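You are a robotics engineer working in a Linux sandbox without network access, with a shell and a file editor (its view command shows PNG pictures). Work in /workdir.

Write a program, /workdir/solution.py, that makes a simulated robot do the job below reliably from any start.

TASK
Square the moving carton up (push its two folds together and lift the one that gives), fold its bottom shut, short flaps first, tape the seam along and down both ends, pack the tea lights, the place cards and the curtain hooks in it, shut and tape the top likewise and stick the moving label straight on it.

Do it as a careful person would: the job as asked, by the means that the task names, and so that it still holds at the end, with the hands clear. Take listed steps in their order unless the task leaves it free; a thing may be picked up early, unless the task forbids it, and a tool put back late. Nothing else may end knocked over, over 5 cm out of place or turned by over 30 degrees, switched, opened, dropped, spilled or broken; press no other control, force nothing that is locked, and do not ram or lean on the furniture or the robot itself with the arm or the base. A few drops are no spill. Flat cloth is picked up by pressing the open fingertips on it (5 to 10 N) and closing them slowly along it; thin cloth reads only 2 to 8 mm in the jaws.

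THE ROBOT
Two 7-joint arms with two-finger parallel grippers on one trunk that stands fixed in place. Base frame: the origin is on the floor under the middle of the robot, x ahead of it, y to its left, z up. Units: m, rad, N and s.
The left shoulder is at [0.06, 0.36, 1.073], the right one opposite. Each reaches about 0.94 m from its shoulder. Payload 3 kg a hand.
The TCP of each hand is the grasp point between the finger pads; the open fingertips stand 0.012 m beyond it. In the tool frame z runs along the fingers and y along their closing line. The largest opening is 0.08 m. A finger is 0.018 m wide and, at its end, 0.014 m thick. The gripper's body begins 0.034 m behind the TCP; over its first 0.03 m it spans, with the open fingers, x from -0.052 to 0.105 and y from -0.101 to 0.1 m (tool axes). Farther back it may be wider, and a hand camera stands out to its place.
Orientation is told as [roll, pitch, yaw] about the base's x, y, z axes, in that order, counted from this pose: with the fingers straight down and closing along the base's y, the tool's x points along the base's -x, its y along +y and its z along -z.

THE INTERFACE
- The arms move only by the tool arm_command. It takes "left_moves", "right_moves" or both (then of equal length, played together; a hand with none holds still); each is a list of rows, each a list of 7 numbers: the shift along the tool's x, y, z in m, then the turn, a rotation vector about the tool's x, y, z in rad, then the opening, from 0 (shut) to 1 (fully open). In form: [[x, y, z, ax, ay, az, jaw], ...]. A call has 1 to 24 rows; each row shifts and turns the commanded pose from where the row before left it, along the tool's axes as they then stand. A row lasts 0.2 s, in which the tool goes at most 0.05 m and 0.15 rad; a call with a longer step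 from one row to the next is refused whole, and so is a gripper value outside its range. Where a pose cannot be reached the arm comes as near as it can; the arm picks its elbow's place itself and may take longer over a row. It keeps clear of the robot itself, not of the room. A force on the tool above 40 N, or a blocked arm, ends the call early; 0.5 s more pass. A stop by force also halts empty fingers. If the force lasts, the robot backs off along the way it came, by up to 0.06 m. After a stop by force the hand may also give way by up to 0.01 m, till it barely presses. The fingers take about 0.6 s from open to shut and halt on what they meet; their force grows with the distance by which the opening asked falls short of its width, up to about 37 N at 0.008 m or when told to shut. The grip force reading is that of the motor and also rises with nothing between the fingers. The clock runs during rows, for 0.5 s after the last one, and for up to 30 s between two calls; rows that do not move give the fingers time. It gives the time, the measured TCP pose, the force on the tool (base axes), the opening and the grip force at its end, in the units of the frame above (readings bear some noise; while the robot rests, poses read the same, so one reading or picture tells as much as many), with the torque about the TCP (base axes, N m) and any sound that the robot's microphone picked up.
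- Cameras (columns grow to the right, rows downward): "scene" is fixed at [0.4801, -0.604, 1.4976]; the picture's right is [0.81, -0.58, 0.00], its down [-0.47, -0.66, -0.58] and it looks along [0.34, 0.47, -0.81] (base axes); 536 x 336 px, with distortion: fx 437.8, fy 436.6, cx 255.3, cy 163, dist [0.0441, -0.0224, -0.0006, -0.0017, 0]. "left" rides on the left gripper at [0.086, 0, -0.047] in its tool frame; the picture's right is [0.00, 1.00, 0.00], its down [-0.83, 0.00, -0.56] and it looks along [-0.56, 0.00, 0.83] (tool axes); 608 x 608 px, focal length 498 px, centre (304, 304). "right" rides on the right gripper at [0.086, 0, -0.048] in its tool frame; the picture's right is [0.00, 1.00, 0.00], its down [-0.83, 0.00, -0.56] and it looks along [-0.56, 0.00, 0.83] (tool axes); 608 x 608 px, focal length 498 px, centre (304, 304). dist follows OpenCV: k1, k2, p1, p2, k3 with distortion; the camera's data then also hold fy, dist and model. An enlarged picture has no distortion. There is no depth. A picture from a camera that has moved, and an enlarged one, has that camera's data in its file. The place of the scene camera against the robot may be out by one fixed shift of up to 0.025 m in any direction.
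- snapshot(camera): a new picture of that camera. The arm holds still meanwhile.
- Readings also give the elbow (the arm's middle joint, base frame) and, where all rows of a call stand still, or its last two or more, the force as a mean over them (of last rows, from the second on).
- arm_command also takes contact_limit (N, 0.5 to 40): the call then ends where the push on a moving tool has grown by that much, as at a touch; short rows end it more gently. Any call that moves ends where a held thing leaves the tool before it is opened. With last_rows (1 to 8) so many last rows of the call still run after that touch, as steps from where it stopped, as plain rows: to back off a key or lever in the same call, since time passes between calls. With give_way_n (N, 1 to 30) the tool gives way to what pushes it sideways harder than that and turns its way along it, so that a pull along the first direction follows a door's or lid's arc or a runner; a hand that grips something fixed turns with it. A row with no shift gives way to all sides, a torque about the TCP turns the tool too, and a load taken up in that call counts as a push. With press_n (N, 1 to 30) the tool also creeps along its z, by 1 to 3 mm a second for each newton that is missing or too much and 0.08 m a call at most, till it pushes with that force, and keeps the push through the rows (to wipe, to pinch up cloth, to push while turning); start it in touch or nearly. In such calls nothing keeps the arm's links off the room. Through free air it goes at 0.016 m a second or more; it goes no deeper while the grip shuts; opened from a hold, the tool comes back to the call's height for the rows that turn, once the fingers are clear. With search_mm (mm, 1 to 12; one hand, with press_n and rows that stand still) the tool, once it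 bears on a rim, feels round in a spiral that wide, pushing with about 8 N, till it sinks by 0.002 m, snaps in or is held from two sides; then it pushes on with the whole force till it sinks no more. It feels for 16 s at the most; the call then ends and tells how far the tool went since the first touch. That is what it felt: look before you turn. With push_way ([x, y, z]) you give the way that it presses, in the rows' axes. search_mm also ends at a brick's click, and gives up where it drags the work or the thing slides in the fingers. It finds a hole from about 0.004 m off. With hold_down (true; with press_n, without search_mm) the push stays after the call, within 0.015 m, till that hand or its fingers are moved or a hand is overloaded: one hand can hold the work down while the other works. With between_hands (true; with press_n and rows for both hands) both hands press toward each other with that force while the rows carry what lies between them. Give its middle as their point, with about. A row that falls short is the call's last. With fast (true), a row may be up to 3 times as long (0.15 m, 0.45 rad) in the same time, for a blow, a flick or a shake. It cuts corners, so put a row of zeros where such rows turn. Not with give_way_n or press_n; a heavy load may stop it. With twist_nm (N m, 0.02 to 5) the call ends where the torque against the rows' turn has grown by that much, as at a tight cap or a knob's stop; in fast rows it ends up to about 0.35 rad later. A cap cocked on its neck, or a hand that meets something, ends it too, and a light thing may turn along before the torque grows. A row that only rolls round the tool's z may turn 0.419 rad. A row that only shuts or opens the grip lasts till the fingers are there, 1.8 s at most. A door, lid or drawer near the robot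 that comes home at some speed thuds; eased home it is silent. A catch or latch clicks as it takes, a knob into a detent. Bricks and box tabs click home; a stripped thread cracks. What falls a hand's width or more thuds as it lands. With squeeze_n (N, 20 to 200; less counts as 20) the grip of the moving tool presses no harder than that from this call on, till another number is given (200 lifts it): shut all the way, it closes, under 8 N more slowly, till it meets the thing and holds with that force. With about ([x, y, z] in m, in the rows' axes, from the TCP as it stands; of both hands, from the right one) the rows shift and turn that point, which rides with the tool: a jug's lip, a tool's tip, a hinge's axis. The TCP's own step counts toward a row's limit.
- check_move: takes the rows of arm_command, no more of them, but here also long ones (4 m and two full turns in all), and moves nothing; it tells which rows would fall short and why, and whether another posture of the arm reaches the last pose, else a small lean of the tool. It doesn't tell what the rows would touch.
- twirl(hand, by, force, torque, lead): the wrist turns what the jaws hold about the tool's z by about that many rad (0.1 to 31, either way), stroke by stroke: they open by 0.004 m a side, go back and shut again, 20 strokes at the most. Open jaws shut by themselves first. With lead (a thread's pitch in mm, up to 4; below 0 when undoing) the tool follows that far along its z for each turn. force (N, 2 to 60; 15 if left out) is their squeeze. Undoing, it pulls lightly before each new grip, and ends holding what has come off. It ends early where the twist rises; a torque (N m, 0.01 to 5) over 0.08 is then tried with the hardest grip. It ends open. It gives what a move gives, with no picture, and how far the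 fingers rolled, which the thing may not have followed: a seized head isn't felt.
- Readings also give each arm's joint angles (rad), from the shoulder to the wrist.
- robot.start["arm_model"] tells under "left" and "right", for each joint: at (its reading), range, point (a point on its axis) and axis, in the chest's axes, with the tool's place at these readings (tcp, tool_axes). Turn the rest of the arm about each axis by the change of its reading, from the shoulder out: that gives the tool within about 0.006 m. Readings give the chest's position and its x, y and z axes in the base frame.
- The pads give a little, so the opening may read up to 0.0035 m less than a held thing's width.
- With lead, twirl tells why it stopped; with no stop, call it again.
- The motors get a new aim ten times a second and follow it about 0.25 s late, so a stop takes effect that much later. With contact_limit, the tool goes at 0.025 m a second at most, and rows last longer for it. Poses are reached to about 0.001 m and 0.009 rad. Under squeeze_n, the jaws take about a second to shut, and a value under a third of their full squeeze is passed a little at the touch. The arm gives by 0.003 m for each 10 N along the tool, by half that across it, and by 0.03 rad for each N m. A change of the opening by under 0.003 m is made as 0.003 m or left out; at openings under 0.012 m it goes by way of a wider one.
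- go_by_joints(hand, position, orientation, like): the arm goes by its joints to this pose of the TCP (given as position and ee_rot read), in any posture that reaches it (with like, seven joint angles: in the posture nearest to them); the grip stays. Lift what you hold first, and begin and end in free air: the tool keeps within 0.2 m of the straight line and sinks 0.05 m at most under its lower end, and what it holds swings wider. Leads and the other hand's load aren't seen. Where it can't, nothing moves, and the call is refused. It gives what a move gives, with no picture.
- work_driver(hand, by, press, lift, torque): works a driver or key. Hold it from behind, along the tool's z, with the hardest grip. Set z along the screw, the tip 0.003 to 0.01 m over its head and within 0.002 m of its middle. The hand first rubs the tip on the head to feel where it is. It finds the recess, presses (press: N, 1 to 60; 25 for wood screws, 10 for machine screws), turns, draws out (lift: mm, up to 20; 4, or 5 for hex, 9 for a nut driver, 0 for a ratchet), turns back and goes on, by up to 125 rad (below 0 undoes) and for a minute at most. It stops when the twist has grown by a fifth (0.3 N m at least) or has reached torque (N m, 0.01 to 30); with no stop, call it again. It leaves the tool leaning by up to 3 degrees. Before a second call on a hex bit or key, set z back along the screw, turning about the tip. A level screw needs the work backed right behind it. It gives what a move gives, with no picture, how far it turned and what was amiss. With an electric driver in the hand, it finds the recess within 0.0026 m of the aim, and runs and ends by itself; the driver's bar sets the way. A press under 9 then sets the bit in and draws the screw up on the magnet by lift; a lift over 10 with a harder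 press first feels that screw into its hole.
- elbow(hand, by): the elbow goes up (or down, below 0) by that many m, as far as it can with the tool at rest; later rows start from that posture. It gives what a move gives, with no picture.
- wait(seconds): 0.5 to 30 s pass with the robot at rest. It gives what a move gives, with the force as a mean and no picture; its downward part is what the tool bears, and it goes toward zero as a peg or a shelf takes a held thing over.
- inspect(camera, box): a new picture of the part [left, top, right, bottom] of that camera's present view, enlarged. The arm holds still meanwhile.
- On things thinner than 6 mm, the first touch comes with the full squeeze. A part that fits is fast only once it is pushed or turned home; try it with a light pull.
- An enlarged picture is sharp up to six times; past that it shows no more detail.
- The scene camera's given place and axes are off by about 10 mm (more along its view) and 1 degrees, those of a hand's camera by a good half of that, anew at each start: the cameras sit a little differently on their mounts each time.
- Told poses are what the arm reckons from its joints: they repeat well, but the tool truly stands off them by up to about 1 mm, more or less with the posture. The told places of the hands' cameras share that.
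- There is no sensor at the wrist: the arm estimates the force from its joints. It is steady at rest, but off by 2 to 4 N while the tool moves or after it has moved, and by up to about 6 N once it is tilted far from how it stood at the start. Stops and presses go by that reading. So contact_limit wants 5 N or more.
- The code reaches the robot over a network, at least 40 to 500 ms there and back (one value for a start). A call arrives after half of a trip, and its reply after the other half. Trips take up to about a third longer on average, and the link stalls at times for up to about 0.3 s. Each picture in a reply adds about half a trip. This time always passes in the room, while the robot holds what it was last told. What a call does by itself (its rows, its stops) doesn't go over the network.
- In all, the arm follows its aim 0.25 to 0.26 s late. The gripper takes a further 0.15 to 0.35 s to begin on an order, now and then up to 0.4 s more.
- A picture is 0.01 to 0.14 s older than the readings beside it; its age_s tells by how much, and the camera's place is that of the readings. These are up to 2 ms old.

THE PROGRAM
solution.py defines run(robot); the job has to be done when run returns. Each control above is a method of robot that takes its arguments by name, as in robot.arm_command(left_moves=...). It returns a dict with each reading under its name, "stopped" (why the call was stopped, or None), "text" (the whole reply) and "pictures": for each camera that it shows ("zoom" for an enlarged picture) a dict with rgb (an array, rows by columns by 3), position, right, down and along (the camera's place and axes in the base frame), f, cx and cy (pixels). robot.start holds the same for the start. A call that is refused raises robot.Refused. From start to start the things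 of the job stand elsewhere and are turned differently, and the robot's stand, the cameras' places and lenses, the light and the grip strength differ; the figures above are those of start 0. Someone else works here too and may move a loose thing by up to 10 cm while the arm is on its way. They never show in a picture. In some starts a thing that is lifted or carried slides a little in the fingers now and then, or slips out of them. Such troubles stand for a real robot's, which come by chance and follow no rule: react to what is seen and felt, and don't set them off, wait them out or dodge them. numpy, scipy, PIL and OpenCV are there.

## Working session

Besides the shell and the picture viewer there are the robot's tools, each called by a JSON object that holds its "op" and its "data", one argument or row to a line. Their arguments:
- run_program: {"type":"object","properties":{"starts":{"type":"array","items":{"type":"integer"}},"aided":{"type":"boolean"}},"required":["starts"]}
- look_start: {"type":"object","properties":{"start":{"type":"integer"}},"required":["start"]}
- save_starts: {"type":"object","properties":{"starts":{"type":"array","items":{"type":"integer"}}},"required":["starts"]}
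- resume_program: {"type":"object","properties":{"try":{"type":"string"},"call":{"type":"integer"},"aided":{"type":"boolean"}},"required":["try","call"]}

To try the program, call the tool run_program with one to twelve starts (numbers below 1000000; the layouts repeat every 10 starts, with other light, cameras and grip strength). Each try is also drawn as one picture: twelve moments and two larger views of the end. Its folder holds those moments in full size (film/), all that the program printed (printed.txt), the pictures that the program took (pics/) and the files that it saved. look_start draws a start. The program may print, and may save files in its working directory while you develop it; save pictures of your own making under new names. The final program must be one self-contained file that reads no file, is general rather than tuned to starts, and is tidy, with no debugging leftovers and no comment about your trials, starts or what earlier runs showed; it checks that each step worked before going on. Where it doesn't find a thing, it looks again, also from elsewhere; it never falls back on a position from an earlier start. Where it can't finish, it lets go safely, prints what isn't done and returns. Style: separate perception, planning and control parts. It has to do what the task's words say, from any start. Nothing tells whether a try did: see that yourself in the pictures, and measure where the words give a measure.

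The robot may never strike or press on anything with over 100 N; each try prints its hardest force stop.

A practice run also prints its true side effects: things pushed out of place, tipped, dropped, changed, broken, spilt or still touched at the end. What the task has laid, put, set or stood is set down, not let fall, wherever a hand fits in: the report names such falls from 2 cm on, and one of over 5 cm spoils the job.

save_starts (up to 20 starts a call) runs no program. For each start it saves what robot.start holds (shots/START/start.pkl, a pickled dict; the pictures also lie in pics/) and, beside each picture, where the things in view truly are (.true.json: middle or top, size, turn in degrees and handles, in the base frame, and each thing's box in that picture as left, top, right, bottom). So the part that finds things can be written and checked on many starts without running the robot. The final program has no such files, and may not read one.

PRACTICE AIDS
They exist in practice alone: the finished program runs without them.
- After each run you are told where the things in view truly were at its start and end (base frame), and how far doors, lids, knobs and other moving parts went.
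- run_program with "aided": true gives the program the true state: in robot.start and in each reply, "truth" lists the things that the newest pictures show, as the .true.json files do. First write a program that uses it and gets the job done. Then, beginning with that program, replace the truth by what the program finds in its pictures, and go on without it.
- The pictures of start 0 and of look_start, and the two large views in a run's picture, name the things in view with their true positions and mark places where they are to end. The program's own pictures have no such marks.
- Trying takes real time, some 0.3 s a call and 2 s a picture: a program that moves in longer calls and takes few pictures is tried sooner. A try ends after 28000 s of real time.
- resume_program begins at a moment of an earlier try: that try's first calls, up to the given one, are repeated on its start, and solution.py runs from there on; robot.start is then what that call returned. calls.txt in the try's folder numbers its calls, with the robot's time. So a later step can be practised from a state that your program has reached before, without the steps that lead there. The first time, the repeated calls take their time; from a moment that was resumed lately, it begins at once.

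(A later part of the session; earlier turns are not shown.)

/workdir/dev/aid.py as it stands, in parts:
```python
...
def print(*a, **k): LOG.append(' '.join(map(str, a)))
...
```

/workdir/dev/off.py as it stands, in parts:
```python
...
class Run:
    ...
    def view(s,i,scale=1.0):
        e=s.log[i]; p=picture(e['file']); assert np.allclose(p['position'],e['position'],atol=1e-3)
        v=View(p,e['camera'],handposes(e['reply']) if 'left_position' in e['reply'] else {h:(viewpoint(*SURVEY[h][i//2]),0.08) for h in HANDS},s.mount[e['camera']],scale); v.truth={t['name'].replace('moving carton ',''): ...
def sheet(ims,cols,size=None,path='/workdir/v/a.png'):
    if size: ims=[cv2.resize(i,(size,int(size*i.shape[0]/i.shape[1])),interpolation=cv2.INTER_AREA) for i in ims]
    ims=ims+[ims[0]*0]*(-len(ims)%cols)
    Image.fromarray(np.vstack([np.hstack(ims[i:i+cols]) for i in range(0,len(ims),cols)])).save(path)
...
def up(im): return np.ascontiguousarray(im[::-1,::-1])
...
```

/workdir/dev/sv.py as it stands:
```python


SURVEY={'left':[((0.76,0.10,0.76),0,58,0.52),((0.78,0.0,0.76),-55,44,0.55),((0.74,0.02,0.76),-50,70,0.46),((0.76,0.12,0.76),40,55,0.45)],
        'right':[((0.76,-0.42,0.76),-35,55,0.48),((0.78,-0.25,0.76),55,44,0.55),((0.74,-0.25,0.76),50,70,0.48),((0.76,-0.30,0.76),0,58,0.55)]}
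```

```bash
cd /workdir; cat dev/src/1a_views.py; cat dev/rec.py; cat dev/aid.py | head -120; cat dev/build.py
```

```text
# ---------------------------------------------------------------------------
# Perception: laying the edges of a model onto pictures
# ---------------------------------------------------------------------------

# Each colour as the logarithms of red and of blue against green, and the level of green.
PALETTE = {'teal': (-0.40, 0.03, 135), 'white': (0.04, -0.11, 215), 'yellow': (0.16, -0.85, 200),
           'dark': (0.04, -0.04, 80), 'brown': (0.24, -0.36, 135), 'red': (0.90, -0.15, 80), 'orange': (0.45, -0.70, 125)}


@lru_cache(maxsize=None)
def box_edges(size, step=0.004):
    """Points along the edges of a box, each with a second point a little farther along."""
    half, pairs = np.array(size) / 2, []
    for axis in range(3):
        count = min(int(size[axis] / step), 60)
        along = np.outer((np.arange(count) + 0.5) / max(count, 1) * 2 - 1, np.eye(3)[axis])
        for signs in itertools.product((-1, 1), repeat=2):
            points = (np.insert(signs, axis, 0) + along) * half
            pairs.append(np.stack([points, points + 0.001 * np.eye(3)[axis]], axis=1))
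    return np.vstack(pairs)


def ring(pose, radius):
    """The same for a circle round the z axis of a pose."""
    angles = np.linspace(0, 360, int(1600 * radius), endpoint=False)[:, None] + (0, 1)
    return apply(pose, np.stack([radius * cos(angles), radius * sin(angles), 0 * angles], axis=-1))


def line(first, last):
    """The same for a straight line."""
    points = np.linspace(first, last, max(2, round(norm(np.subtract(last, first)) / 0.004 + 0.1)))
    return np.stack([points, points + 0.001 * unit(points[-1] - points[0])], axis=1)


@dataclass
class Shape:
    """The edges that a thing shows, the boxes that may hide them, and points that have its colour."""

    edges: np.ndarray
    solids: list
    colour: str = None
    spots: np.ndarray = None

    @classmethod
    def of(cls, boxes, *lines, **paint):
        return cls(np.vstack([apply(box.pose, box_edges(box.size)) for box in boxes] + list(lines)), boxes, **paint)

    def at(self, pose):
        return Shape(apply(pose, self.edges), [Box(pose @ box.pose, box.size) for box in self.solids],
                     self.colour, self.colour and apply(pose, self.spots))


class View:
    """A picture of a hand's camera, with the place that it was taken from."""

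    DIRECTIONS = 12

    def __init__(self, picture, hand, hands, mount, scale=1.0):
        self.hand = hand
        self.rgb = cv2.resize(np.ascontiguousarray(picture['rgb'], np.uint8), None, fx=scale, fy=scale,
                              interpolation=cv2.INTER_AREA)
        self.f, self.centre = scale * picture['f'], scale * np.array([picture['cx'], picture['cy']]) - 0.5
        axes = np.column_stack([picture[name] for name in ('right', 'down', 'along')])
        self.told = frame(picture['position'], Rotation.from_matrix(axes).as_matrix())
        self.remount(mount)
        self.robot = [Box(box.pose, tuple(np.add(box.size, 0.006))) for state in hands.values()
                      for box in hand_boxes(*state) if box.distance(place(self.told)) > 0.02]
        self.tones = cv2.GaussianBlur(np.log(self.rgb.astype(np.float32) + 20), (0, 0), 0.7)
        self._edge_maps = {}

    def remount(self, mount):
        self.pose = self.told @ mount
        self.inverse = inv(self.pose)
        self.eye = place(self.pose)

    def pixels(self, points):
        local = apply(self.inverse, points)
        return self.centre + self.f * local[..., :2] / np.maximum(local[..., 2:], 1e-3)

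    def rays(self, pixels):
        """The directions of pixels, in the camera's axes."""
        return unit(np.insert((np.reshape(pixels, (-1, 2)) - self.centre) / self.f, 2, 1, axis=1))

    def clear_of(self, points, solids):
        """Which points have none of the solids before them."""
        clear = np.ones(len(points), bool)
        for box in solids:
            inverse, half = inv(box.pose), np.array(box.size)[:, None] / 2 - 0.00015
            start = apply(inverse, points[clear]).T
            way = apply(inverse, self.eye)[:, None] - start + 1e-12
            first, second = (-half - start) / way, (half - start) / way
            enter, leave = np.minimum(first, second).max(axis=0), np.maximum(first, second).min(axis=0)
            clear[clear] = np.maximum(enter, 0) >= np.minimum(leave, 1)
        return clear

    @cached_property
    def free(self):
        """The pixels that show no hand and are not at the picture's rim."""
        mask = np.zeros(self.rgb.shape[:2], np.uint8)
        mask[4:-4, 4:-4] = 1
        for box in self.robot:
            points = apply(box.pose, box_edges(box.size)[:, 0])
            points = points[apply(self.inverse, points)[:, 2] > 0.02]
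            if len(points):
                cv2.fillConvexPoly(mask, cv2.convexHull(self.pixels(points).astype(np.int32)), 0)
        return mask > 0

    def lookup(self, pixels):
        """The rows and columns of pixels; those outside the picture go to its rim."""
        columns, rows = np.moveaxis(np.clip(np.rint(pixels), 0, np.array(self.rgb.shape[1::-1]) - 1).astype(int), -1, 0)
        return rows, columns

    def sees(self, points, solids=()):
        """Which points lie in the picture with no solid and no hand before them."""
        seen = self.free[self.lookup(self.pixels(points))]
        seen[seen] = self.clear_of(points[seen], solids)
        return seen

    @cached_property
    def colours(self):
        """For each pixel the number of the nearest colour of the palette."""
        red, green, blue = np.moveaxis(np.log(cv2.GaussianBlur(self.rgb, (0, 0), 1.5).astype(np.float32) + 5), -1, 0)
        return np.argmin([(red - green - r) ** 2 + (blue - green - b) ** 2 + 0.2 * (green - float(np.log(level))) ** 2
                          for r, b, level in PALETTE.values()], axis=0).astype(np.uint8)

    def coloured(self, points, colour):
        where = self.lookup(self.pixels(points))
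        return (self.colours[where] == list(PALETTE).index(colour)) & self.free[where]

    def sample(self, image, pixels):
        pixels = np.asarray(pixels, np.float32)
        grid = pixels.reshape(len(pixels), -1, 2)
        values = cv2.remap(image, grid, None, cv2.INTER_LINEAR, borderMode=cv2.BORDER_REPLICATE)
        return values.reshape(*pixels.shape[:-1], -1)

    def edge_maps(self, blur):
        """For each direction, how much more plainly than by chance the pixels lie near an edge across it.

        To save memory, the maps hold hundredths in bytes, and the more blurred ones every second pixel.
        """
        if blur not in self._edge_maps:
            tones, every, maps = cv2.GaussianBlur(self.tones, (0, 0), 0.8), 1 if blur < 3 else 2, []
            gx, gy = (cv2.Sobel(tones, -1, *order) / 8 for order in ((1, 0), (0, 1)))
            xx, xy, yy = (np.einsum('ijk,ijk->ij', a, b) for a, b in ((gx, gx), (gx, gy), (gy, gy)))
            for angle in np.arange(self.DIRECTIONS) * 180 / self.DIRECTIONS:
                c, s = float(cos(angle)), float(sin(angle))
                across = np.maximum(c * c * xx + 2 * c * s * xy + s * s * yy, 0)
                strength = np.maximum(np.sqrt(across) - 1.5 * np.sqrt(np.maximum(xx + yy - across, 0)) - 0.006, 0)
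                plain = self.free * strength / (strength + 0.03)
                excess = (cv2.GaussianBlur(plain, (0, 0), blur) - cv2.blur(plain, (12 * blur + 1,) * 2)) * blur ** 0.5
                maps.append(np.rint(np.clip(100 * excess * self.free, -127, 127)[::every, ::every]).astype(np.int8))
            self._edge_maps[blur] = np.stack(maps), every
        return self._edge_maps[blur]

    def agreement(self, edges, blur):
        """How well each edge point lies on an edge of the picture."""
        (maps, every), pixels = self.edge_maps(blur), self.pixels(edges)
        along = pixels[..., 1, :] - pixels[..., 0, :]
        direction = np.rint(np.arctan2(-along[..., 0], along[..., 1]) * self.DIRECTIONS / np.pi).astype(int)
        rows, columns = self.lookup(pixels[..., 0, :] + (every - 1) / 2)
        return maps[direction % self.DIRECTIONS, rows // every, columns // every] / 100

    def nearest_edges(self, edges, reach):
        """For each edge point a pixel on the picture's edge within reach, the way across it and its plainness."""
        pixels, ahead = self.pixels(edges).swapaxes(0, 1)
        along = unit(ahead - pixels + 1e-9)
        across, offsets = along[:, ::-1] * (1, -1), np.arange(-reach - 2, reach + 2.1, 0.5)
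        tones = sum(self.sample(self.tones, (pixels + step * along)[:, None] + offsets[:, None] * across[:, None])
                    for step in (-2, -1, 0, 1, 2)) / 5
        slope = norm(tones[:, 2:] - tones[:, :-2], axis=-1)
        before, middle, after = slope[:, :-2], slope[:, 1:-1], slope[:, 2:]
        plainness = np.maximum(middle - 0.012, 0)
        plainness = (middle >= before) * (middle > after) * plainness / (plainness + 0.03)
        best = np.arange(len(edges)), np.argmax(plainness * np.exp(-(offsets[2:-2] / reach) ** 2), axis=1)
        fraction = (after - before)[best] / np.maximum((2 * middle - before - after)[best], 1e-6) / 4
        found = offsets[2:-2][best[1]] + np.clip(fraction, -0.25, 0.25)
        return pixels + found[:, None] * across, across, plainness[best]


def shown(view, shape, others):
    return view.sees(shape.edges[:, 0], [*shape.solids, *others])


def changed(points, changes):
    """Points after each of some changes of pose, in portions."""
    for part in np.array_split(changes, len(changes) * points.size // 100000 + 1):
        moved = points.reshape(-1, 3) @ part[:, :3, :3].swapaxes(1, 2) + part[:, None, :3, 3]
        yield moved.reshape(len(part), *points.shape)


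def cover(views, shape, changes):
    """How many of a shape's spots show its colour after each change of its pose."""
    return np.concatenate([sum(view.coloured(spots, shape.colour).sum(axis=1) for view in views)
                           for spots in changed(shape.spots, changes)])


def search(views, shape, changes, blur, count=120):
    """How well a shape's edges agree with the pictures after each change of its pose."""
    scores, edges = np.zeros(len(changes)), shape.edges[::len(shape.edges) // count + 1]
    for view in views:
        outer = edges[view.clear_of(edges[:, 0], shape.solids)]
        scores += np.concatenate([view.agreement(moved, blur).sum(axis=1) for moved in changed(outer, changes)])
    return scores


def slides(pose, reach, step, turn, turn_step):
    """Changes that slide a pose over the table and turn it about the vertical."""
    spots = [spot for spot in itertools.product(span(-reach, reach, step), repeat=2) if np.hypot(*spot) < reach + step]
    turns = np.array([frame(place(pose)) @ rz(angle) @ frame(-place(pose)) for angle in span(-turn, turn, turn_step)])
    changes = np.repeat(turns[None], len(spots), axis=0)
    changes[:, :, :2, 3] += np.array(spots)[:, None]
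    return changes.reshape(-1, 4, 4)


def slid(pose, values):
    """A pose shifted over the table and turned about the vertical."""
    return frame(place(pose) + (*values[:2], 0), rz(values[2])[:3, :3] @ pose[:3, :3])


def merit(views, shape, others, blur):
    """How well a shape agrees with the pictures; an edge that does not show counts against it."""
    return sum((view.agreement(shape.edges[shown(view, shape, others)], blur) - 0.1).sum() for view in views)


def support(views, shape, others):
    """The share of a shape's edges in view that the pictures bear out."""
    hits = []
    for view in views:
        edges = shape.edges[shown(view, shape, others)]
        if len(edges):
            found, _, plainness = view.nearest_edges(edges, 2)
            hits.extend(plainness * (norm(found - view.pixels(edges[:, 0]), axis=1) < 1.5))
    return np.sum(hits) / (len(hits) + 20)


def refine(views, model, spread, others, reaches=(5, 3, 2, 2), start=None):
    """The values for which a model's edges lie best on those of the pictures.

    The model makes a shape from the values; the spread tells how far from 0 each is likely to be.
    """
    spread = np.array(spread, float)
    values = np.zeros(len(spread)) if start is None else start
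    for reach in reaches:
        shape, pairs = model(values), []
        for view in views:
            seen = shown(view, shape, others)
            if seen.any():
                pairs.append((view, seen, *view.nearest_edges(shape.edges[seen], reach)))

        def misses(values):
            points = model(values).edges[:, 0]
            return np.concatenate([[]] + [((view.pixels(points[seen]) - found) * across).sum(axis=1)
                                          for view, seen, found, across, _ in pairs])

        miss, plainness = misses(values), np.concatenate([[]] + [pair[-1] for pair in pairs])
        slopes = np.column_stack([(misses(values + step) - miss) * 100 for step in np.diag(spread) / 100])
        step = np.zeros(len(values))
        for _ in range(8):
            weights = 0.1 * plainness / (1 + ((miss + slopes @ step) / (0.35 * reach)) ** 2)
            step = -np.linalg.solve(slopes.T * weights @ slopes + np.eye(len(step)),
                                    slopes.T * weights @ miss + values / spread)
        values = values + step * spread
    return values


import pickle
np.set_printoptions(precision=3, suppress=True, linewidth=170)
class Recorder:
    """dev only: logs pictures' places and the truth"""
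    def __init__(s, robot):
        s._r = robot; s.start = robot.start; s.Refused = robot.Refused; s.truth = {}; s.log = []; s.calls = 0; s.tag = ''; s.fresh = {}
        s.note(robot.start); s.last = robot.start
    def note(s, r):
        for t in r.get('truth') or []:
            s.truth[t['name'].replace('moving carton ', '')] = t; s.fresh[t['name'].replace('moving carton ', '')] = s.calls
    def __getattr__(s, name):
        f = getattr(s._r, name)
        def call(**kw):
            r = f(**kw); s.calls += 1; s.note(r)
            if 'left_position' in r: s.last = r
            if name == 'snapshot':
                p = r['pictures'][kw['camera']]
                s.log.append(dict(call=s.calls, tag=s.tag, camera=kw['camera'], position=np.array(p['position']), truth=r.get('truth'), reply={k: v for k, v in s.last.items() if k not in ('pictures', 'truth', 'text', 'arm_model')}))
            return r
        return call
    def save(s, **more):
        pickle.dump(dict(log=s.log, **more), open('rec.pkl', 'wb'))
import base64, traceback, builtins, sys, time
LOG = []
def print(*a, **k): LOG.append(' '.join(map(str, a)))
REC = None
def short(M): return '(%.3f %.3f %.3f|%.0f)' % (*place(M), heading(M))
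def tpose(t, d=0): return frame(t['centre']) @ rz(t['yaw'] + d)
def near_yaw(M, guess): return M if guess is None or M[:3, 0] @ guess[:3, 0] > 0 else M @ rz(180)
def err(a, b, per=360): return '(%.0f %.0f %.1f)' % (*((place(a) - place(b))[:2] * 1000), wrap(heading(a) - heading(b), per))
def true_flat():
    F = tpose(REC.truth['moving carton'], 90) @ shift(0, -0.08); F[2, 3] = TABLE; return F
def true_gun():
    t = REC.truth['red tape gun']
    return frame(t['handles'][0]) @ rz(t['yaw'] - 90) @ shift(0.034, 0.2366)
def true_carton(guess):
    T = REC.truth; t = T['moving carton']; z = t['centre'][2]; bottom_up = z > 0.84
    recent = max(('left wall', 'right wall', 'back wall'), key=lambda k: REC.fresh.get(k, -1))
    th = T[recent]['now'] if recent != 'back wall' else 180 - T[recent]['now']
    if bottom_up:
        F = rz(t['yaw'] + 180); c = np.array(t['centre']) - WIDTH / 2 * apply(F, (cos(th), sin(th), 0))
    else:
        F = rz(wrap(t['yaw'], 180)); c = np.array(t['centre']) - WIDTH / 2 * apply(F, (cos(180 - th), sin(180 - th), 0)); th = 180 - th
    c[2] = TABLE + (STANDING if bottom_up else CLOSED)
    C = Carton(near_yaw(frame(c) @ F, guess.pose), th, guess.upper, guess.lower); up = {}
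    for k, f in T.items():
        if k.endswith('bottom flap' if bottom_up else 'top flap') and REC.fresh[k] >= REC.calls - 2:
            up[min(FLAPS, key=lambda i: norm(place(C.wall(i)[0])[:2] - f['pivot'][:2]))] = f['now']
    return C.folded(up), up
def plain(x):
    if isinstance(x, (Box, Carton, Scene)): return (type(x).__name__, {k: plain(v) for k, v in x.__dict__.items()})
    if isinstance(x, dict): return {k: plain(v) for k, v in x.items()}
    return x
def unplain(x):
    if isinstance(x, tuple) and len(x) == 2 and isinstance(x[0], str): return globals()[x[0]](**{k: unplain(v) for k, v in x[1].items()})
    if isinstance(x, dict): return {k: unplain(v) for k, v in x.items()}
    return x
def told(kind, views, guess, result, **more):
    REC.queries.append(dict(kind=kind, views=[v.index for v in views], guess=pickle.dumps(plain(guess)), result=pickle.dumps(plain(result)), **more))
SHARE = [0]; DEPTH = [0]
_require = require
def require(views, name, shape, others, least):
    SHARE[0] = support(views, shape, others); _require(views, name, shape, others, least)
def pics(views): return 'p' + ','.join(str(v.index) for v in views)
def truth_of(name):
    key = {'flat carton': 'moving carton', 'tape gun': 'red tape gun', 'label': 'moving label'}.get(name, name)
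    if key not in REC.truth or REC.fresh[key] < REC.calls - 2: return None
    return true_flat() if name == 'flat carton' else true_gun() if name == 'tape gun' else tpose(REC.truth[key], 90 * (name == 'label'))
_find = find
def find(views, name, guess, reach, turn, *a, **k):
    if DEPTH[0]: return _find(views, name, guess, reach, turn, *a, **k)
    T = truth_of(name); R = None
    try:
        R = _find(views, name, guess, reach, turn, *a, **k); return R
    except NotSeen:
        if name in LENIENT and reach < 0.02: return guess
        raise
    finally:
        told('find', views, guess, T, name=name, found=R, reach=reach, turn=turn, scale=views[0].rgb.shape[0] / 608)
        print('  %s %s r%.2f s%.2f' % (name, pics(views), reach, SHARE[0]), 'NOTSEEN' if R is None else 'moved ' + err(R, guess, 180), '' if T is None else 'err ' + err(guess if R is None else R, T, 180))
_find_all = find_all
def find_all(views):
    DEPTH[0] += 1
    try: m, S, F = _find_all(views)
    finally: DEPTH[0] -= 1
    told('scene', views, None, S)
    if 'moving label' in REC.truth: print('  scene', 'edge %.3f' % S.table_edge, 'flat', err(F, true_flat()), 'gun', err(S.gun, true_gun()), 'label', err(S.label, tpose(REC.truth['moving label'], 90)), *(err(b.pose, tpose(REC.truth[n]), 180) for n, b in S.packs.items()))
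    return m, S, F
_find_carton = find_carton
def find_carton(views, guess):
    C = None
    try: C = _find_carton(views, guess); return C
    finally:
        line = '  carton %s s%.2f ' % (pics(views), SHARE[0]) + ('NOTSEEN' if C is None else '%s moved %s c%.0f %s' % (short(C.pose), err(C.pose, guess.pose), C.corner, np.round(C.upper).astype(int)))
        T, seen = true_carton(guess) if 'moving carton' in REC.truth else (None, {}); told('carton', views, guess, T, seen=seen, found=plain(C))
        if T is not None:
            c = C or guess; line += ' err %s c%+.0f %s tilt %s' % (err(c.pose, T.pose), c.corner - T.corner, [int(c.upper[i] - seen[i]) if i in seen else '' for i in FLAPS], REC.truth['moving carton']['tilt'])
        print(line)
_find_held_gun = find_held_gun
def find_held_gun(views, guess):
    G = None; T = None
    try: G = _find_held_gun(views, guess); return G
    finally:
        f = lambda G: 'NOTSEEN' if G is None else '%s %.1f' % (np.round(place(inv(guess) @ G) * 1000, 1), np.degrees(turn_between(guess, G))[0])
        if 'red tape gun' in REC.truth:
            t = REC.truth['red tape gun']; mk = lambda p: guess @ shift(-0.034, -0.188 + p[1], p[2]) @ rx(p[0] * 1000) @ shift(0.034, 0.188)
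            T = mk(least_squares(lambda p: np.r_[apply(mk(p), (-0.034, -0.2366, 0)) - t['handles'][0], apply(mk(p), (-0.0512, -0.1431, 0)) - t['centre']], np.zeros(3)).x)
        told('held', views, guess, T, found=G); print('  held gun %s s%.2f' % (pics(views), SHARE[0]), f(G), '' if T is None else 'true ' + f(T))
_look = Job.look
def look(self, *hands, **k):
    views = _look(self, *hands, **k)
    for i, v in enumerate(views): v.index = len(REC.log) - len(views) + i
    return views
Job.look = look
_move = Arms.move
QLO, QHI = np.array([[-2.86234, 2.86234], [-1.72788, 1.72788], [-2.86234, 2.86234], [0.10472, 3.03687], [-2.86234, 2.86234], [-0.57596, 3.12414], [-3.64774, 2.07694]]).T
def move(self, *a, **k):
    f = sys._getframe(1); inner = f.f_code.co_name
    while f.f_code.co_name in ('together', 'grip', 'move', 'lower'): f = f.f_back
    n = len(self.heard); r = None
    try: r = _move(self, *a, **k); return r
    finally:
        line = ' TOUCH' if r else ''
        for h in HANDS:
            F = self.force(h); e = (place(self.pose(h)) - place(self.aim[h])) * 1000
            if norm(F) > 6.5 or norm(e) > 3.5: line += ' %s F%s e%s' % (h[0], np.round(F).astype(int), np.round(e).astype(int))
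            q = np.array(self.reply[h + '_joint angles']); m = np.minimum(q - QLO, QHI - q)
            if (h in k or h in (k.get('jaws') or ()) or len(a) == 2) and (m.min() < 0.12 or f.f_code.co_name == 'open_and_stand'): line += ' %s%s q%s' % (h[0], ' LIM%d' % (m.argmin() + 1) if m.min() < 0.12 else '', str(np.round(q, 1)).replace('  ', ' '))
            if inner == 'grip' and k['jaws'].get(h) == 0: line += ' gap %.4f' % self.gap(h)
        if f.f_code.co_name in SNAP:
            REC.snapshot(camera='scene'); t = REC.truth['moving carton']
            line += ' | p%d c%s y%.0f t%.0f w%s' % (len(REC.log), np.round(t['centre'], 3), t['yaw'], t['tilt'], [round(REC.truth[k]['now']) for k in ('left wall', 'right wall') if REC.fresh.get(k) == REC.calls])
        if line or self.heard[n:]: print('   #%d %s:%d' % (REC.calls + CALL0, f.f_code.co_name, f.f_lineno), line, ' '.join(sorted(set(self.heard[n:].replace('heard:', ' ').replace(',', ' ').split()))))
Arms.move = move
_init = Trouble.__init__
def init(self, *a):
    _init(self, *a); f = sys._getframe(1); st = []
    while f and f.f_code.co_name not in ('persist', 'run'): st.append('%s:%d' % (f.f_code.co_name, f.f_lineno)); f = f.f_back
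    if not isinstance(self, NotSeen): print('   !! #%d' % (REC.calls + CALL0), str(a[0])[:150], [s for s in st if not s.startswith(('move', 'together', 'ensure'))][:3], *(np.round(JOB.arms.reply[h + '_joint angles'], 1) for h in HANDS))
Trouble.__init__ = init
STATE_KEYS = ('mount', 'scene', 'flat', 'carton', 'work', 'standing_spot', 'packed', 'gun_home', 'gun_aside', 'gun_grip', 'taken')
LENIENT = ()
"""build.py [final=1] [from=RUN:STEP] [last=N] [call=N] [extra=file] [snap=func] -> solution.py"""
import sys,glob,pickle,base64
o=dict(a.split('=') for a in sys.argv[1:])
src=''.join(open(f).read().rstrip('\n')+'\n\n\n' for f in sorted(glob.glob('/workdir/dev/src/*.py'))).rstrip('\n')+'\n'
if 'final' not in o:
    state,first,call0='',0,0
    if 'from' in o:
        run,first=o['from'].split(':'); first=int(first); d=sorted(glob.glob('/workdir/runs/%s*'%run))[-1]
        call0,st=pickle.load(open(d+'/rec.pkl','rb'))['states'][first]; state=base64.b64encode(st).decode(); print('resume',d.split('/')[-1],'call',call0)
    call0=int(o.get('call',call0))
    src+='SNAP=%r\n'%o.get('snap','').split(',')+'FIRST,LAST,CALL0=%d,%d,%d\nSTATE=%r\n'%(first,int(o.get('last',99)),call0,state)+open('/workdir/dev/rec.py').read()+open('/workdir/dev/aid.py').read()
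    for f in filter(None,o.get('extra','').split(',')): src+=open(f).read()
open('/workdir/solution.py','w').write(src); exec(compile(src,'solution.py','exec'),{'__name__':'__main__'})
```

```bash
cd /workdir; export OMP_NUM_THREADS=1 OPENBLAS_NUM_THREADS=1; cat > dev/t47.py <<'E'
exec(open('dev/off.py').read())
R=Run('096_start82')
print(R.rec.keys())
ims=[up(R.view(i).rgb) for i in (37,38,39,40)]
sheet(ims,2,500)
E
python3 dev/t47.py
```

```text
dict_keys(['log', 'mount', 'states', 'queries'])
```

View /workdir/v/a.png

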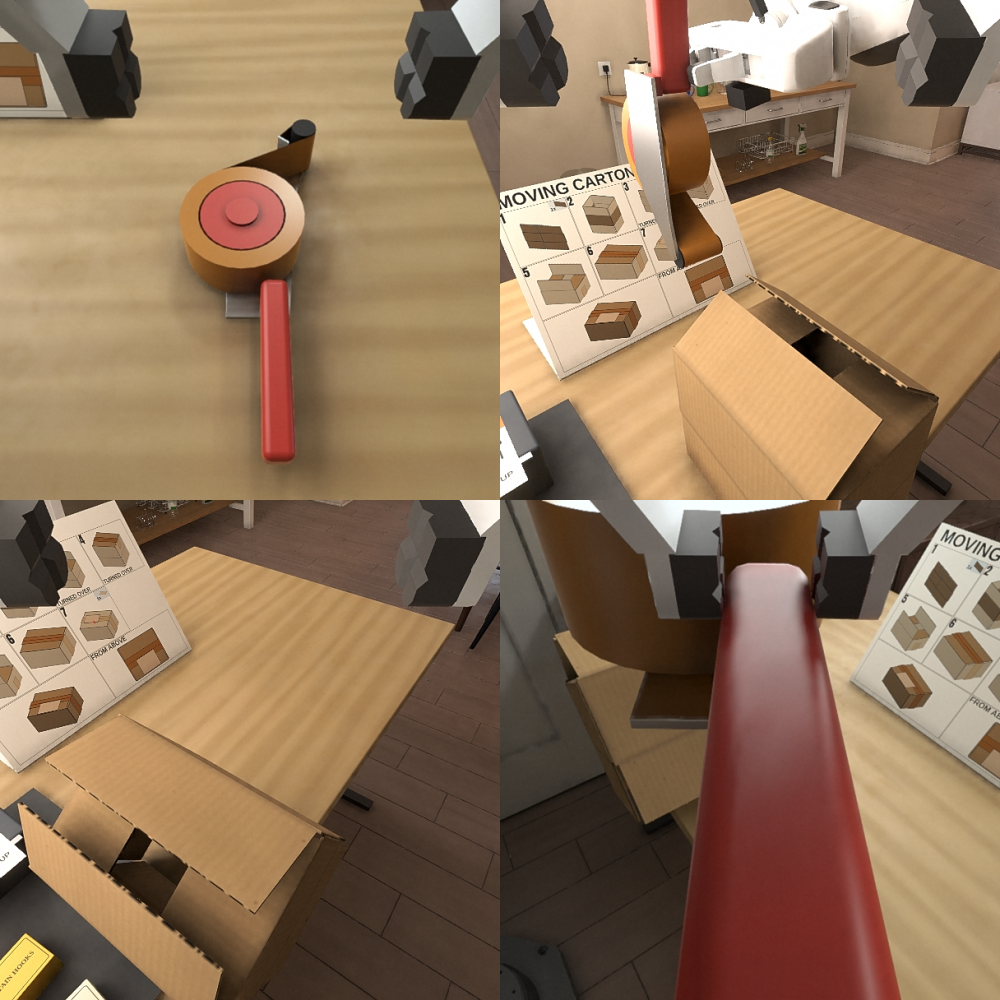

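```bash
cd /workdir; sed -n '/^LENIENT/,$p' dev/aid.py; cat dev/fin.py; cat dev/gunlog.py; sed -n 1,60p runs/096_start82/printed.txt | cut -c1-300 | tail -20
```

```text
LENIENT = ()
def finale(job): pass
def run(robot):
    global REC, JOB
    REC = Recorder(robot); REC.queries = []; JOB = job = Job(REC); states = {}; ok = True
    if STATE:
        st = pickle.loads(base64.b64decode(STATE)); job.arms.posture = st.pop('posture'); aim = st.pop('aim'); job.arms.aim = {h: aim[h] if apart(aim[h], job.arms.aim[h])[0] < 0.02 else job.arms.aim[h] for h in HANDS}; job.arms.jaw = st.pop('jaw'); REC.truth = {**st.pop('truth'), **REC.truth}; REC.fresh = {k: -9 for k in REC.truth}
        for k, v in st.items(): setattr(job, k, unplain(v))
    def keep(i): states[i] = (REC.calls + CALL0, pickle.dumps(dict({k: plain(getattr(job, k)) for k in STATE_KEYS}, posture=job.arms.posture, aim=job.arms.aim, jaw=job.arms.jaw, truth=REC.truth)))
    try:
        for i, (name, step) in list(enumerate(job.steps()))[FIRST:LAST]:
            if i > FIRST: job.arms.wait(0.5)
            keep(i); REC.tag = name; print('== %d %s (call %d, %.0f s)' % (i, name, REC.calls + CALL0, job.arms.reply['time']))
            ok = job.persist(name, step)
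            if not ok: job.give_up(); break
        if ok: job.arms.wait(0.5); keep(min(LAST, 22)); REC.tag = 'finale'; finale(job)
    except Exception as e:
        ok = False; print('CRASH', repr(e), [(f.name, f.lineno) for f in traceback.extract_tb(e.__traceback__)][1:][-4:])
    REC.save(mount=job.mount, states=states, queries=REC.queries); open('log.txt', 'w').write('\n'.join(LOG) + '\n')
    builtins.print('OK' if ok else 'FAILED', *[l[:90] for l in LOG if l.startswith(('Could', 'CRASH', 'The'))][:5], sep=' | ')
def finale(job):
    C = job.carton; a = job.arms
    with suppress(Trouble):
        a.swing('right', viewpoint(apply(C.face, (-0.112, 0, -0.03)), 25, 30, 0.3)); job.look('right')
    for az, pitch in ((150, 55), (135, 55), (120, 55), (110, 50)):
        with suppress(Trouble):
            a.swing('right', viewpoint(apply(C.face, (0.112, 0, -0.03)), az, pitch, 0.25)); job.look('right'); break
    with suppress(Trouble):
        a.swing('right', vantage('right', place(job.work) + 0.14 * Z, 55, 47))
def gun_line(self):
    REC.snapshot(camera='scene'); face = self.carton.face; G = inv(face) @ self.arms.pose('right') @ inv(self.gun_grip)
    line = '     roller est (%.0f %.0f %.0f) slant %.1f gap %.4f' % (*(place(G) * 1000), np.degrees(np.arctan2(-G[2, 1], G[0, 1])), self.arms.gap('right'))
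    if REC.fresh.get('red tape gun') == REC.calls:
        t = REC.truth['red tape gun']; h, c = apply(inv(face), t['handles'][0]), apply(inv(face), t['centre'])
        def mk(p): return gun_at(np.eye(4), p[0], p[1], p[2] * 100)
        p = least_squares(lambda p: np.r_[(apply(mk(p), (-0.034, -0.2366, 0)) - h)[[0, 2]], (apply(mk(p), (-0.0512, -0.1431, 0)) - c)[[0, 2]]], [0, 0, 0.6]).x
        line += ' true (%.0f %.0f) slant %.1f' % (p[0] * 1000, p[1] * 1000, p[2] * 100)
    t = REC.truth['moving carton']; print(line, 'c', np.round(t['centre'][:2], 3), t['yaw'], ' ' * 36)
def wrapped(f):
    def roll(self, *a, **k):
        r = f(self, *a, **k); n = len(LOG); gun_line(self); LOG[n:] = [LOG[-1][:-37] + ' F%s %s' % (np.round(self.arms.force('right')).astype(int), r.replace('heard: ', ''))]; return r
    return roll
Job.draw_gun = wrapped(Job.draw_gun)
FAILED | Could not tape the bottom: the tape gun cannot be seen | Could not tape the bottom: the carton cannot be seen | Could not tape the bottom: the carton cannot be seen | Could not tape the bottom: the carton cannot be seen | Could not tape the bottom: the carton cannot be seen
```

```bash
cd /workdir; export OMP_NUM_THREADS=1 OPENBLAS_NUM_THREADS=1; cat dev/t43.py; cat dev/t44.py; python3 dev/t44.py 096 53 84 85 88 89 96 97 && cp v/a.png v/b.png; python3 dev/t43.py 096 53 84 85 88 89 96 97
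```

```text
exec(open('dev/scn.py').read())
ims=[]
for s in sys.argv[2:]:
    R=Run('%s_start%s'%(sys.argv[1],s)); idx=[i for i,e in enumerate(R.log) if e['tag']=='finale']
    for i in idx:
        im=up(R.view(i).rgb)[90:520,90:520].copy(); cv2.putText(im,s,(5,25),0,0.9,(0,255,255),2); ims.append(im)
sheet(ims,int(os.environ.get('C',3)),int(os.environ.get('S',430)))
exec(open('dev/scn.py').read())
def flatten(v,pose,x,y,px=1400):
    g=np.stack(np.meshgrid(np.arange(*x,1/px),np.arange(*y,1/px)[::-1]),-1); g=np.concatenate([g,g[...,:1]*0],-1)
    u=v.pixels(apply(pose,g)).astype(np.float32); return cv2.remap(v.rgb,u,None,cv2.INTER_CUBIC)
if 't44' in sys.argv[0]:
  ims=[]
  for s in sys.argv[2:]:
    R=Run('%s_start%s'%(sys.argv[1],s)); row=[]
    for q in Q(R,'find'):
        if q['name']=='tape':
            v=R.view(q['views'][0]); im=flatten(v,q['guess'],(-0.13,0.13),(-0.06,0.06),1250); cv2.putText(im,s+' '+R.log[q['views'][0]]['tag'][9:],(5,20),0,0.6,(0,255,255),2); row.append(im)
    ims+=row+[row[0]*0]*(len(row)%2)
  sheet(ims,4)
```

View /workdir/v/b.png

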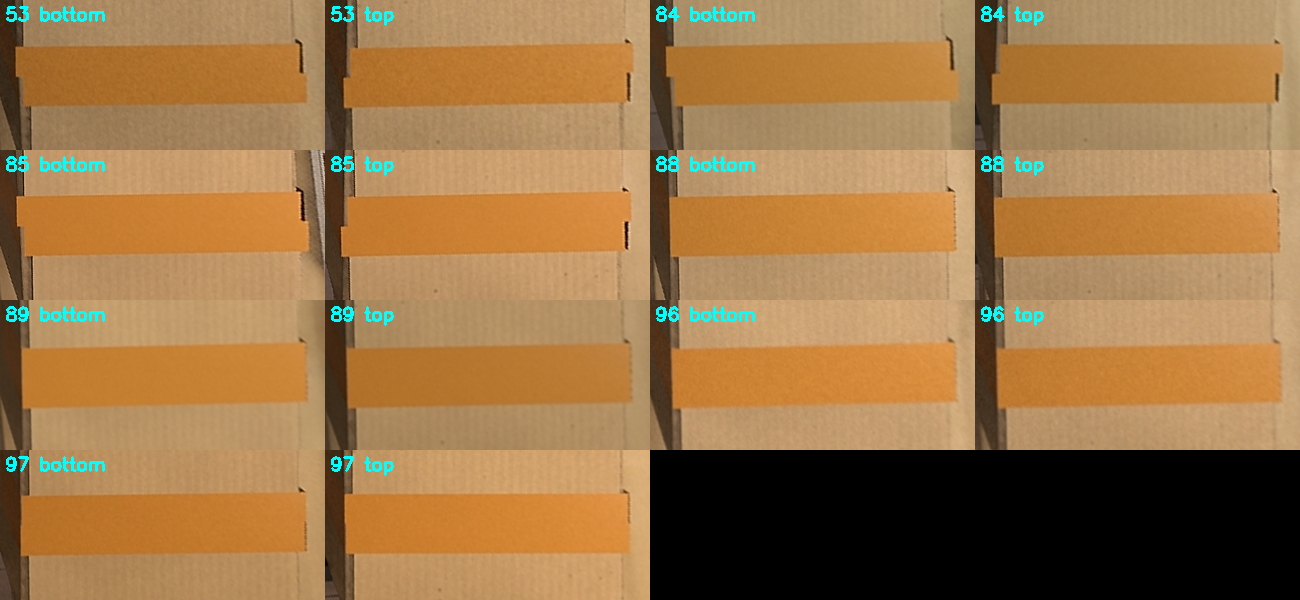

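View /workdir/v/a.png

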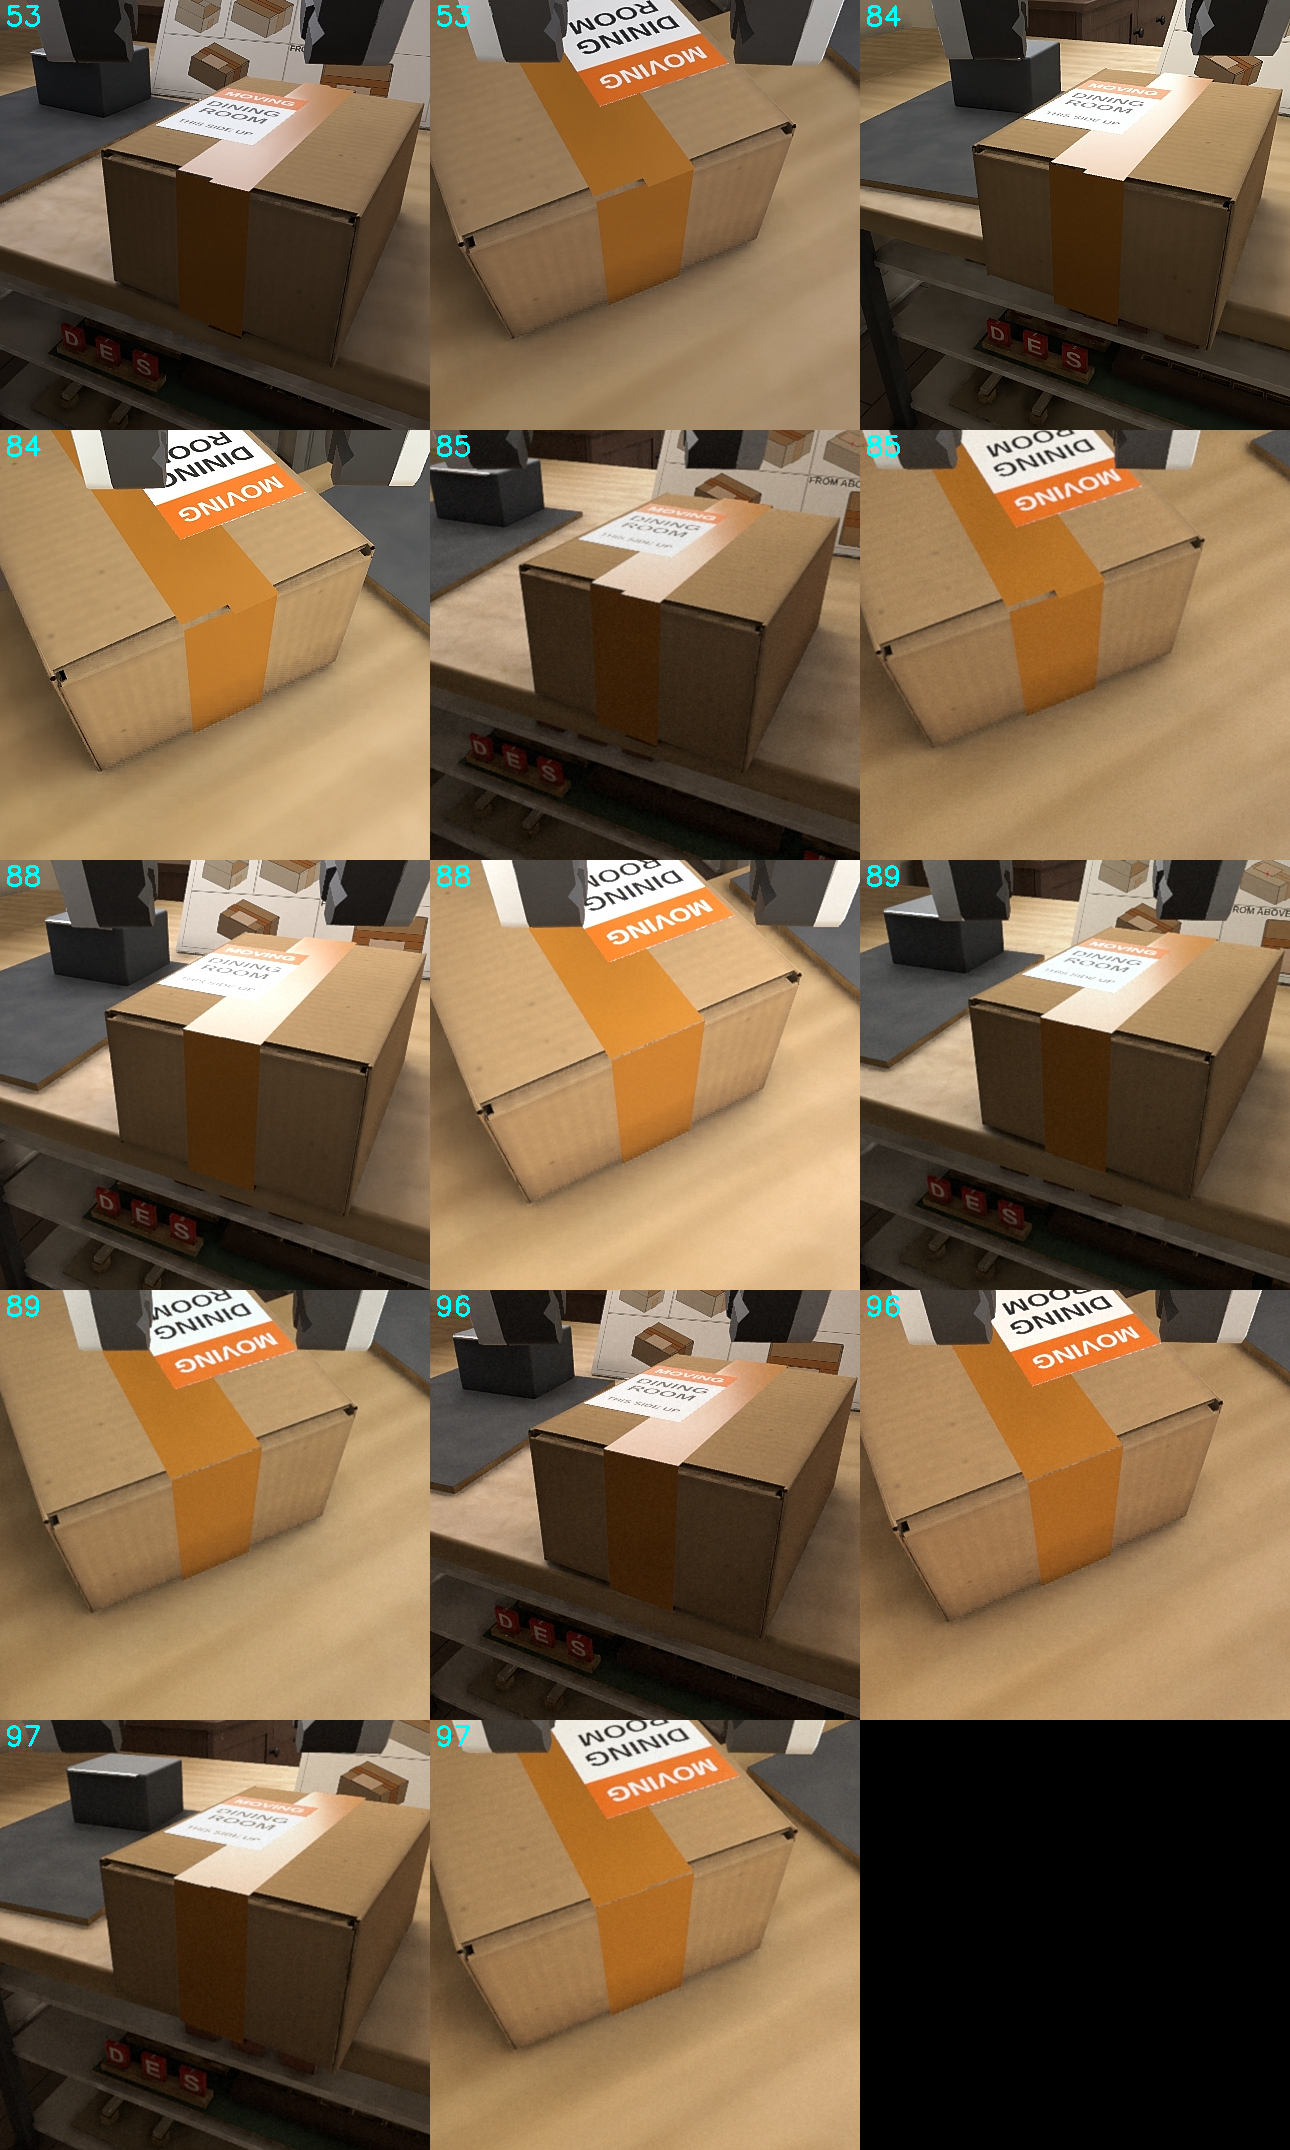

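```bash
cd /workdir; grep -l 'left the tool\|held gun.*NOTSEEN\|slid too far' runs/*/log.txt | while read f; do echo "== $f"; grep -n -A7 'left the tool\|slid too far' $f | grep -v '^--' | cut -c1-210 | head -12; done 2>/dev/null | head -150
```

```text
== runs/078_start40/log.txt
52:FAILED Trouble('the arm stopped: stopped in row 19 (right hand): the held thing left the tool; the commanded pose is now the measured one') [('tape', 1143), ('put_gun_back', 1105), ('move', 1367)] [ 0.6  0. 
== runs/080_start51/log.txt
94:FAILED Trouble('the arm stopped: stopped in row 5 (right hand): the held thing left the tool; the commanded pose is now the measured one') [('tape', 1112), ('take_gun', 1098), ('move', 1368)] [ 0.6 -0.1 -0. 
== runs/080_start56/log.txt
54:FAILED Trouble('the arm stopped: stopped in row 11 (right hand): the held thing left the tool; the commanded pose is now the measured one') [('tape', 1143), ('put_gun_back', 1105), ('move', 1368)] [ 0.5 -0.1
== runs/085_start71/log.txt
98:   !! #229 the arm stopped: stopped in row 5 (right hand): the held thing left the tool; the commanded pose is now the measured one ['stow:1874', 'pack:1894'] [ 0.1 -0.5 -0.4  2.3 -0.2  1.3 -0.2] [0.5 0.9 0.
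99:Could not pack the tea lights: the arm stopped: stopped in row 5 (right hand): the held thing left the tool; the commanded pose is now the measured one
100-  carton p56,57 s0.70 (0.660 -0.222 0.793|-5) moved (0 -0 -0.1) c90 [ -1   0 -29 -29] err (1 -1 0.3) c-0 [-1, '', 0, 0] tilt 90
101-  tea lights p58,59 r0.07 s0.47 NOTSEEN err (-77 -268 -89.7)
102-  tea lights p60,61 r0.07 s0.40 NOTSEEN err (-77 -268 -89.7)
103-  tea lights p62,63 r0.07 s0.35 NOTSEEN err (-77 -268 -89.7)
104-  curtain hooks p64 r0.12 s0.75 moved (-0 0 -0.1) err (-1 -0 0.7)
105-  place cards p64 r0.12 s0.79 moved (-0 0 0.0) err (-1 0 0.4)
106-  tea lights p64 r0.12 s0.70 moved (-0 1 0.5) err (-0 1 0.0)
134:   !! #328 the arm stopped: stopped in row 5 (right hand): the held thing left the tool; the commanded pose is now the measured one ['stow:1874', 'pack:1894'] [ 0.1 -0.5 -0.4  2.3 -0.2  1.3 -0.2] [ 1.2  1. 
135:Could not pack the curtain hooks: the arm stopped: stopped in row 5 (right hand): the held thing left the tool; the commanded pose is now the measured one
136-  carton p91,92 s0.67 (0.664 -0.223 0.793|-4) moved (0 0 0.0) c90 [ -1  -2 -28 -30] err (0 -1 -0.2) c-0 [-1, '', 0, -1] tilt 90
== runs/085_start72/log.txt
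150:   !! #387 the arm stopped: stopped in row 4 (right hand): the held thing left the tool; the commanded pose is now the measured one ['tape:1756'] [ 0.4  0.   0.3  1.7  0.   1.3 -0.3] [-0.5  0.8 -0.   1.5  0
151:Could not tape the top: the arm stopped: stopped in row 4 (right hand): the held thing left the tool; the commanded pose is now the measured one
152-  carton p99,100 s0.72 (0.647 -0.247 0.793|-4) moved (0 0 -0.1) c88 [86 86 53 51] err (-0 0 -0.3) c+0 [-2, '', 1, 0] tilt 90
153-  tape gun p101 r0.12 s0.77 moved (-14 -19 -2.6) err (-2 4 0.8)
154-   #401 take:1510  gap 0.0219 
155-   #405 tape:1757  r F[ 0  0 -7] e[1 0 0] 
156-  held gun p102 s0.64 [ 0.   0.1 -1.4] 0.1 true [0.  0.2 1. ] 0.6
157-  carton p103 s0.72 (0.648 -0.247 0.793|-4) moved (0 0 -0.1) c88 [86 86 55 50] err (0 1 -0.3) c-0 [-2, -2, 2, 0] tilt 90
158-   #411 start_tape:1724  r F[ 1 -2 -6] e[ 1 -1  0] 
== runs/085_start78/log.txt
46:   !! #146 the arm stopped: stopped in row 8 (right hand): the held thing left the tool; the commanded pose is now the measured one ['tape:1756'] [ 0.5 -0.   0.2  1.8  0.   1.2 -0.3] [-0.4  0.5 -0.   1.7  0.
47:Could not tape the bottom: the arm stopped: stopped in row 8 (right hand): the held thing left the tool; the commanded pose is now the measured one
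48-  carton p38,39 s0.60 (0.648 -0.223 0.871|-2) moved (0 -0 0.0) c87 [86 86 54 50] err (-1 -0 0.4) c-1 [-2, -2, 0, 0] tilt 90
49-  tape gun p40 r0.12 s0.04 NOTSEEN err (185 -285 -34.1)
50-  tape gun p41 r0.30 s0.32 NOTSEEN err (83 -215 60.0)
51-  tape gun p42 r0.30 s0.32 NOTSEEN 
52-   !! #161 the robot refused: it found no way there; nothing moved ['_order:1247', 'swing:1348', 'seek:1476'] [ 0.5 -0.   0.2  1.8  0.   1.2 -0.3] [-1.1  0.5  0.8  1.4 -0.3  1.4 -1. ]
53-Could not tape the bottom: the robot refused: it found no way there; nothing moved
54-  carton p43,44 s0.61 (0.648 -0.223 0.871|-1) moved (-0 -0 0.1) c87 [86 86 54 48] err (-1 -1 0.5) c-1 [-2, -2, 0, -1] tilt 90
== runs/092_start82/log.txt
77:   !! #205 the arm stopped: stopped in row 8 (right hand): the held thing left the tool; the commanded pose is now the measured one ['tape:1802'] [ 0.4  0.   0.3  1.7  0.   1.3 -0.3] [-0.5  0.7 -0.   1.4  0.
78:Could not tape the bottom: the arm stopped: stopped in row 8 (right hand): the held thing left the tool; the commanded pose is now the measured one
79-  carton p46,47 s0.60 (0.673 -0.231 0.871|6) moved (0 -0 -0.0) c91 [90 90 90 90] err (2 -1 -0.0) c-1 [0, 0, 0, 0] tilt 90
80-  tape gun p48 r0.12 s0.10 NOTSEEN err (193 142 24.3)
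81-   !! #216 the robot refused: it found no way there; nothing moved ['_order:1258', 'swing:1363', 'seek:1505'] [ 0.4  0.   0.3  1.7  0.   1.2 -0.3] [-0.4  0.6 -0.1  1.4  0.   1.2 -0.5]
82-  tape gun p49 r0.30 s0.79 moved (-158 -102 67.7) err (-72 98 0.7)
83-  tape gun p50 r0.12 s0.76 moved (-0 0 0.3) err (3 2 1.0)
84-   #223 take:1538  gap 0.0218 
85-   #227 tape:1803  r F[-3  0 -3] e[-7  0  1] 
== runs/092_start87/log.txt
198:   !! #423 the arm stopped: stopped in row 4 (right hand): the held thing left the tool; the commanded pose is now the measured one ['tape:1802'] [ 0.2  0.   0.6  1.7  0.   1.3 -0.2] [-0.6  0.9  0.1  1.2  0
199:Could not tape the bottom: the arm stopped: stopped in row 4 (right hand): the held thing left the tool; the commanded pose is now the measured one
== runs/096_start82/log.txt
== runs/096_start96/log.txt
114:   !! #279 the arm stopped: stopped in row 5 (left hand): the held thing left the tool; the commanded pose is now the measured one ['bring_near:1901', 'pack:1927'] [-0.7  1.   1.   1.8 -0.6  0.7 -1. ] [ 1. 
115:Could not pack the curtain hooks: the arm stopped: stopped in row 5 (left hand): the held thing left the tool; the commanded pose is now the measured one
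116-  carton p72,73 s0.69 (0.665 -0.221 0.793|-4) moved (0 -0 0.0) c90 [ -1  -1 -28 -30] err (1 0 -0.3) c+0 [0, '', 0, 0] tilt 90
117-  curtain hooks p74,75 r0.07 s0.46 NOTSEEN err (-57 -422 -20.3)
118-  curtain hooks p76,77 r0.07 s0.41 NOTSEEN err (-57 -422 -20.3)
119-  curtain hooks p78,79 r0.07 s0.52 NOTSEEN err (-57 -422 -20.3)
120-  curtain hooks p80 r0.12 s0.76 moved (-5 27 8.6) err (1 0 0.6)
121-  curtain hooks p81 r0.06 s0.76 moved (-0 -1 -0.3) err (1 -1 0.3)
122-   #306 take:1550  gap 0.0445 
```

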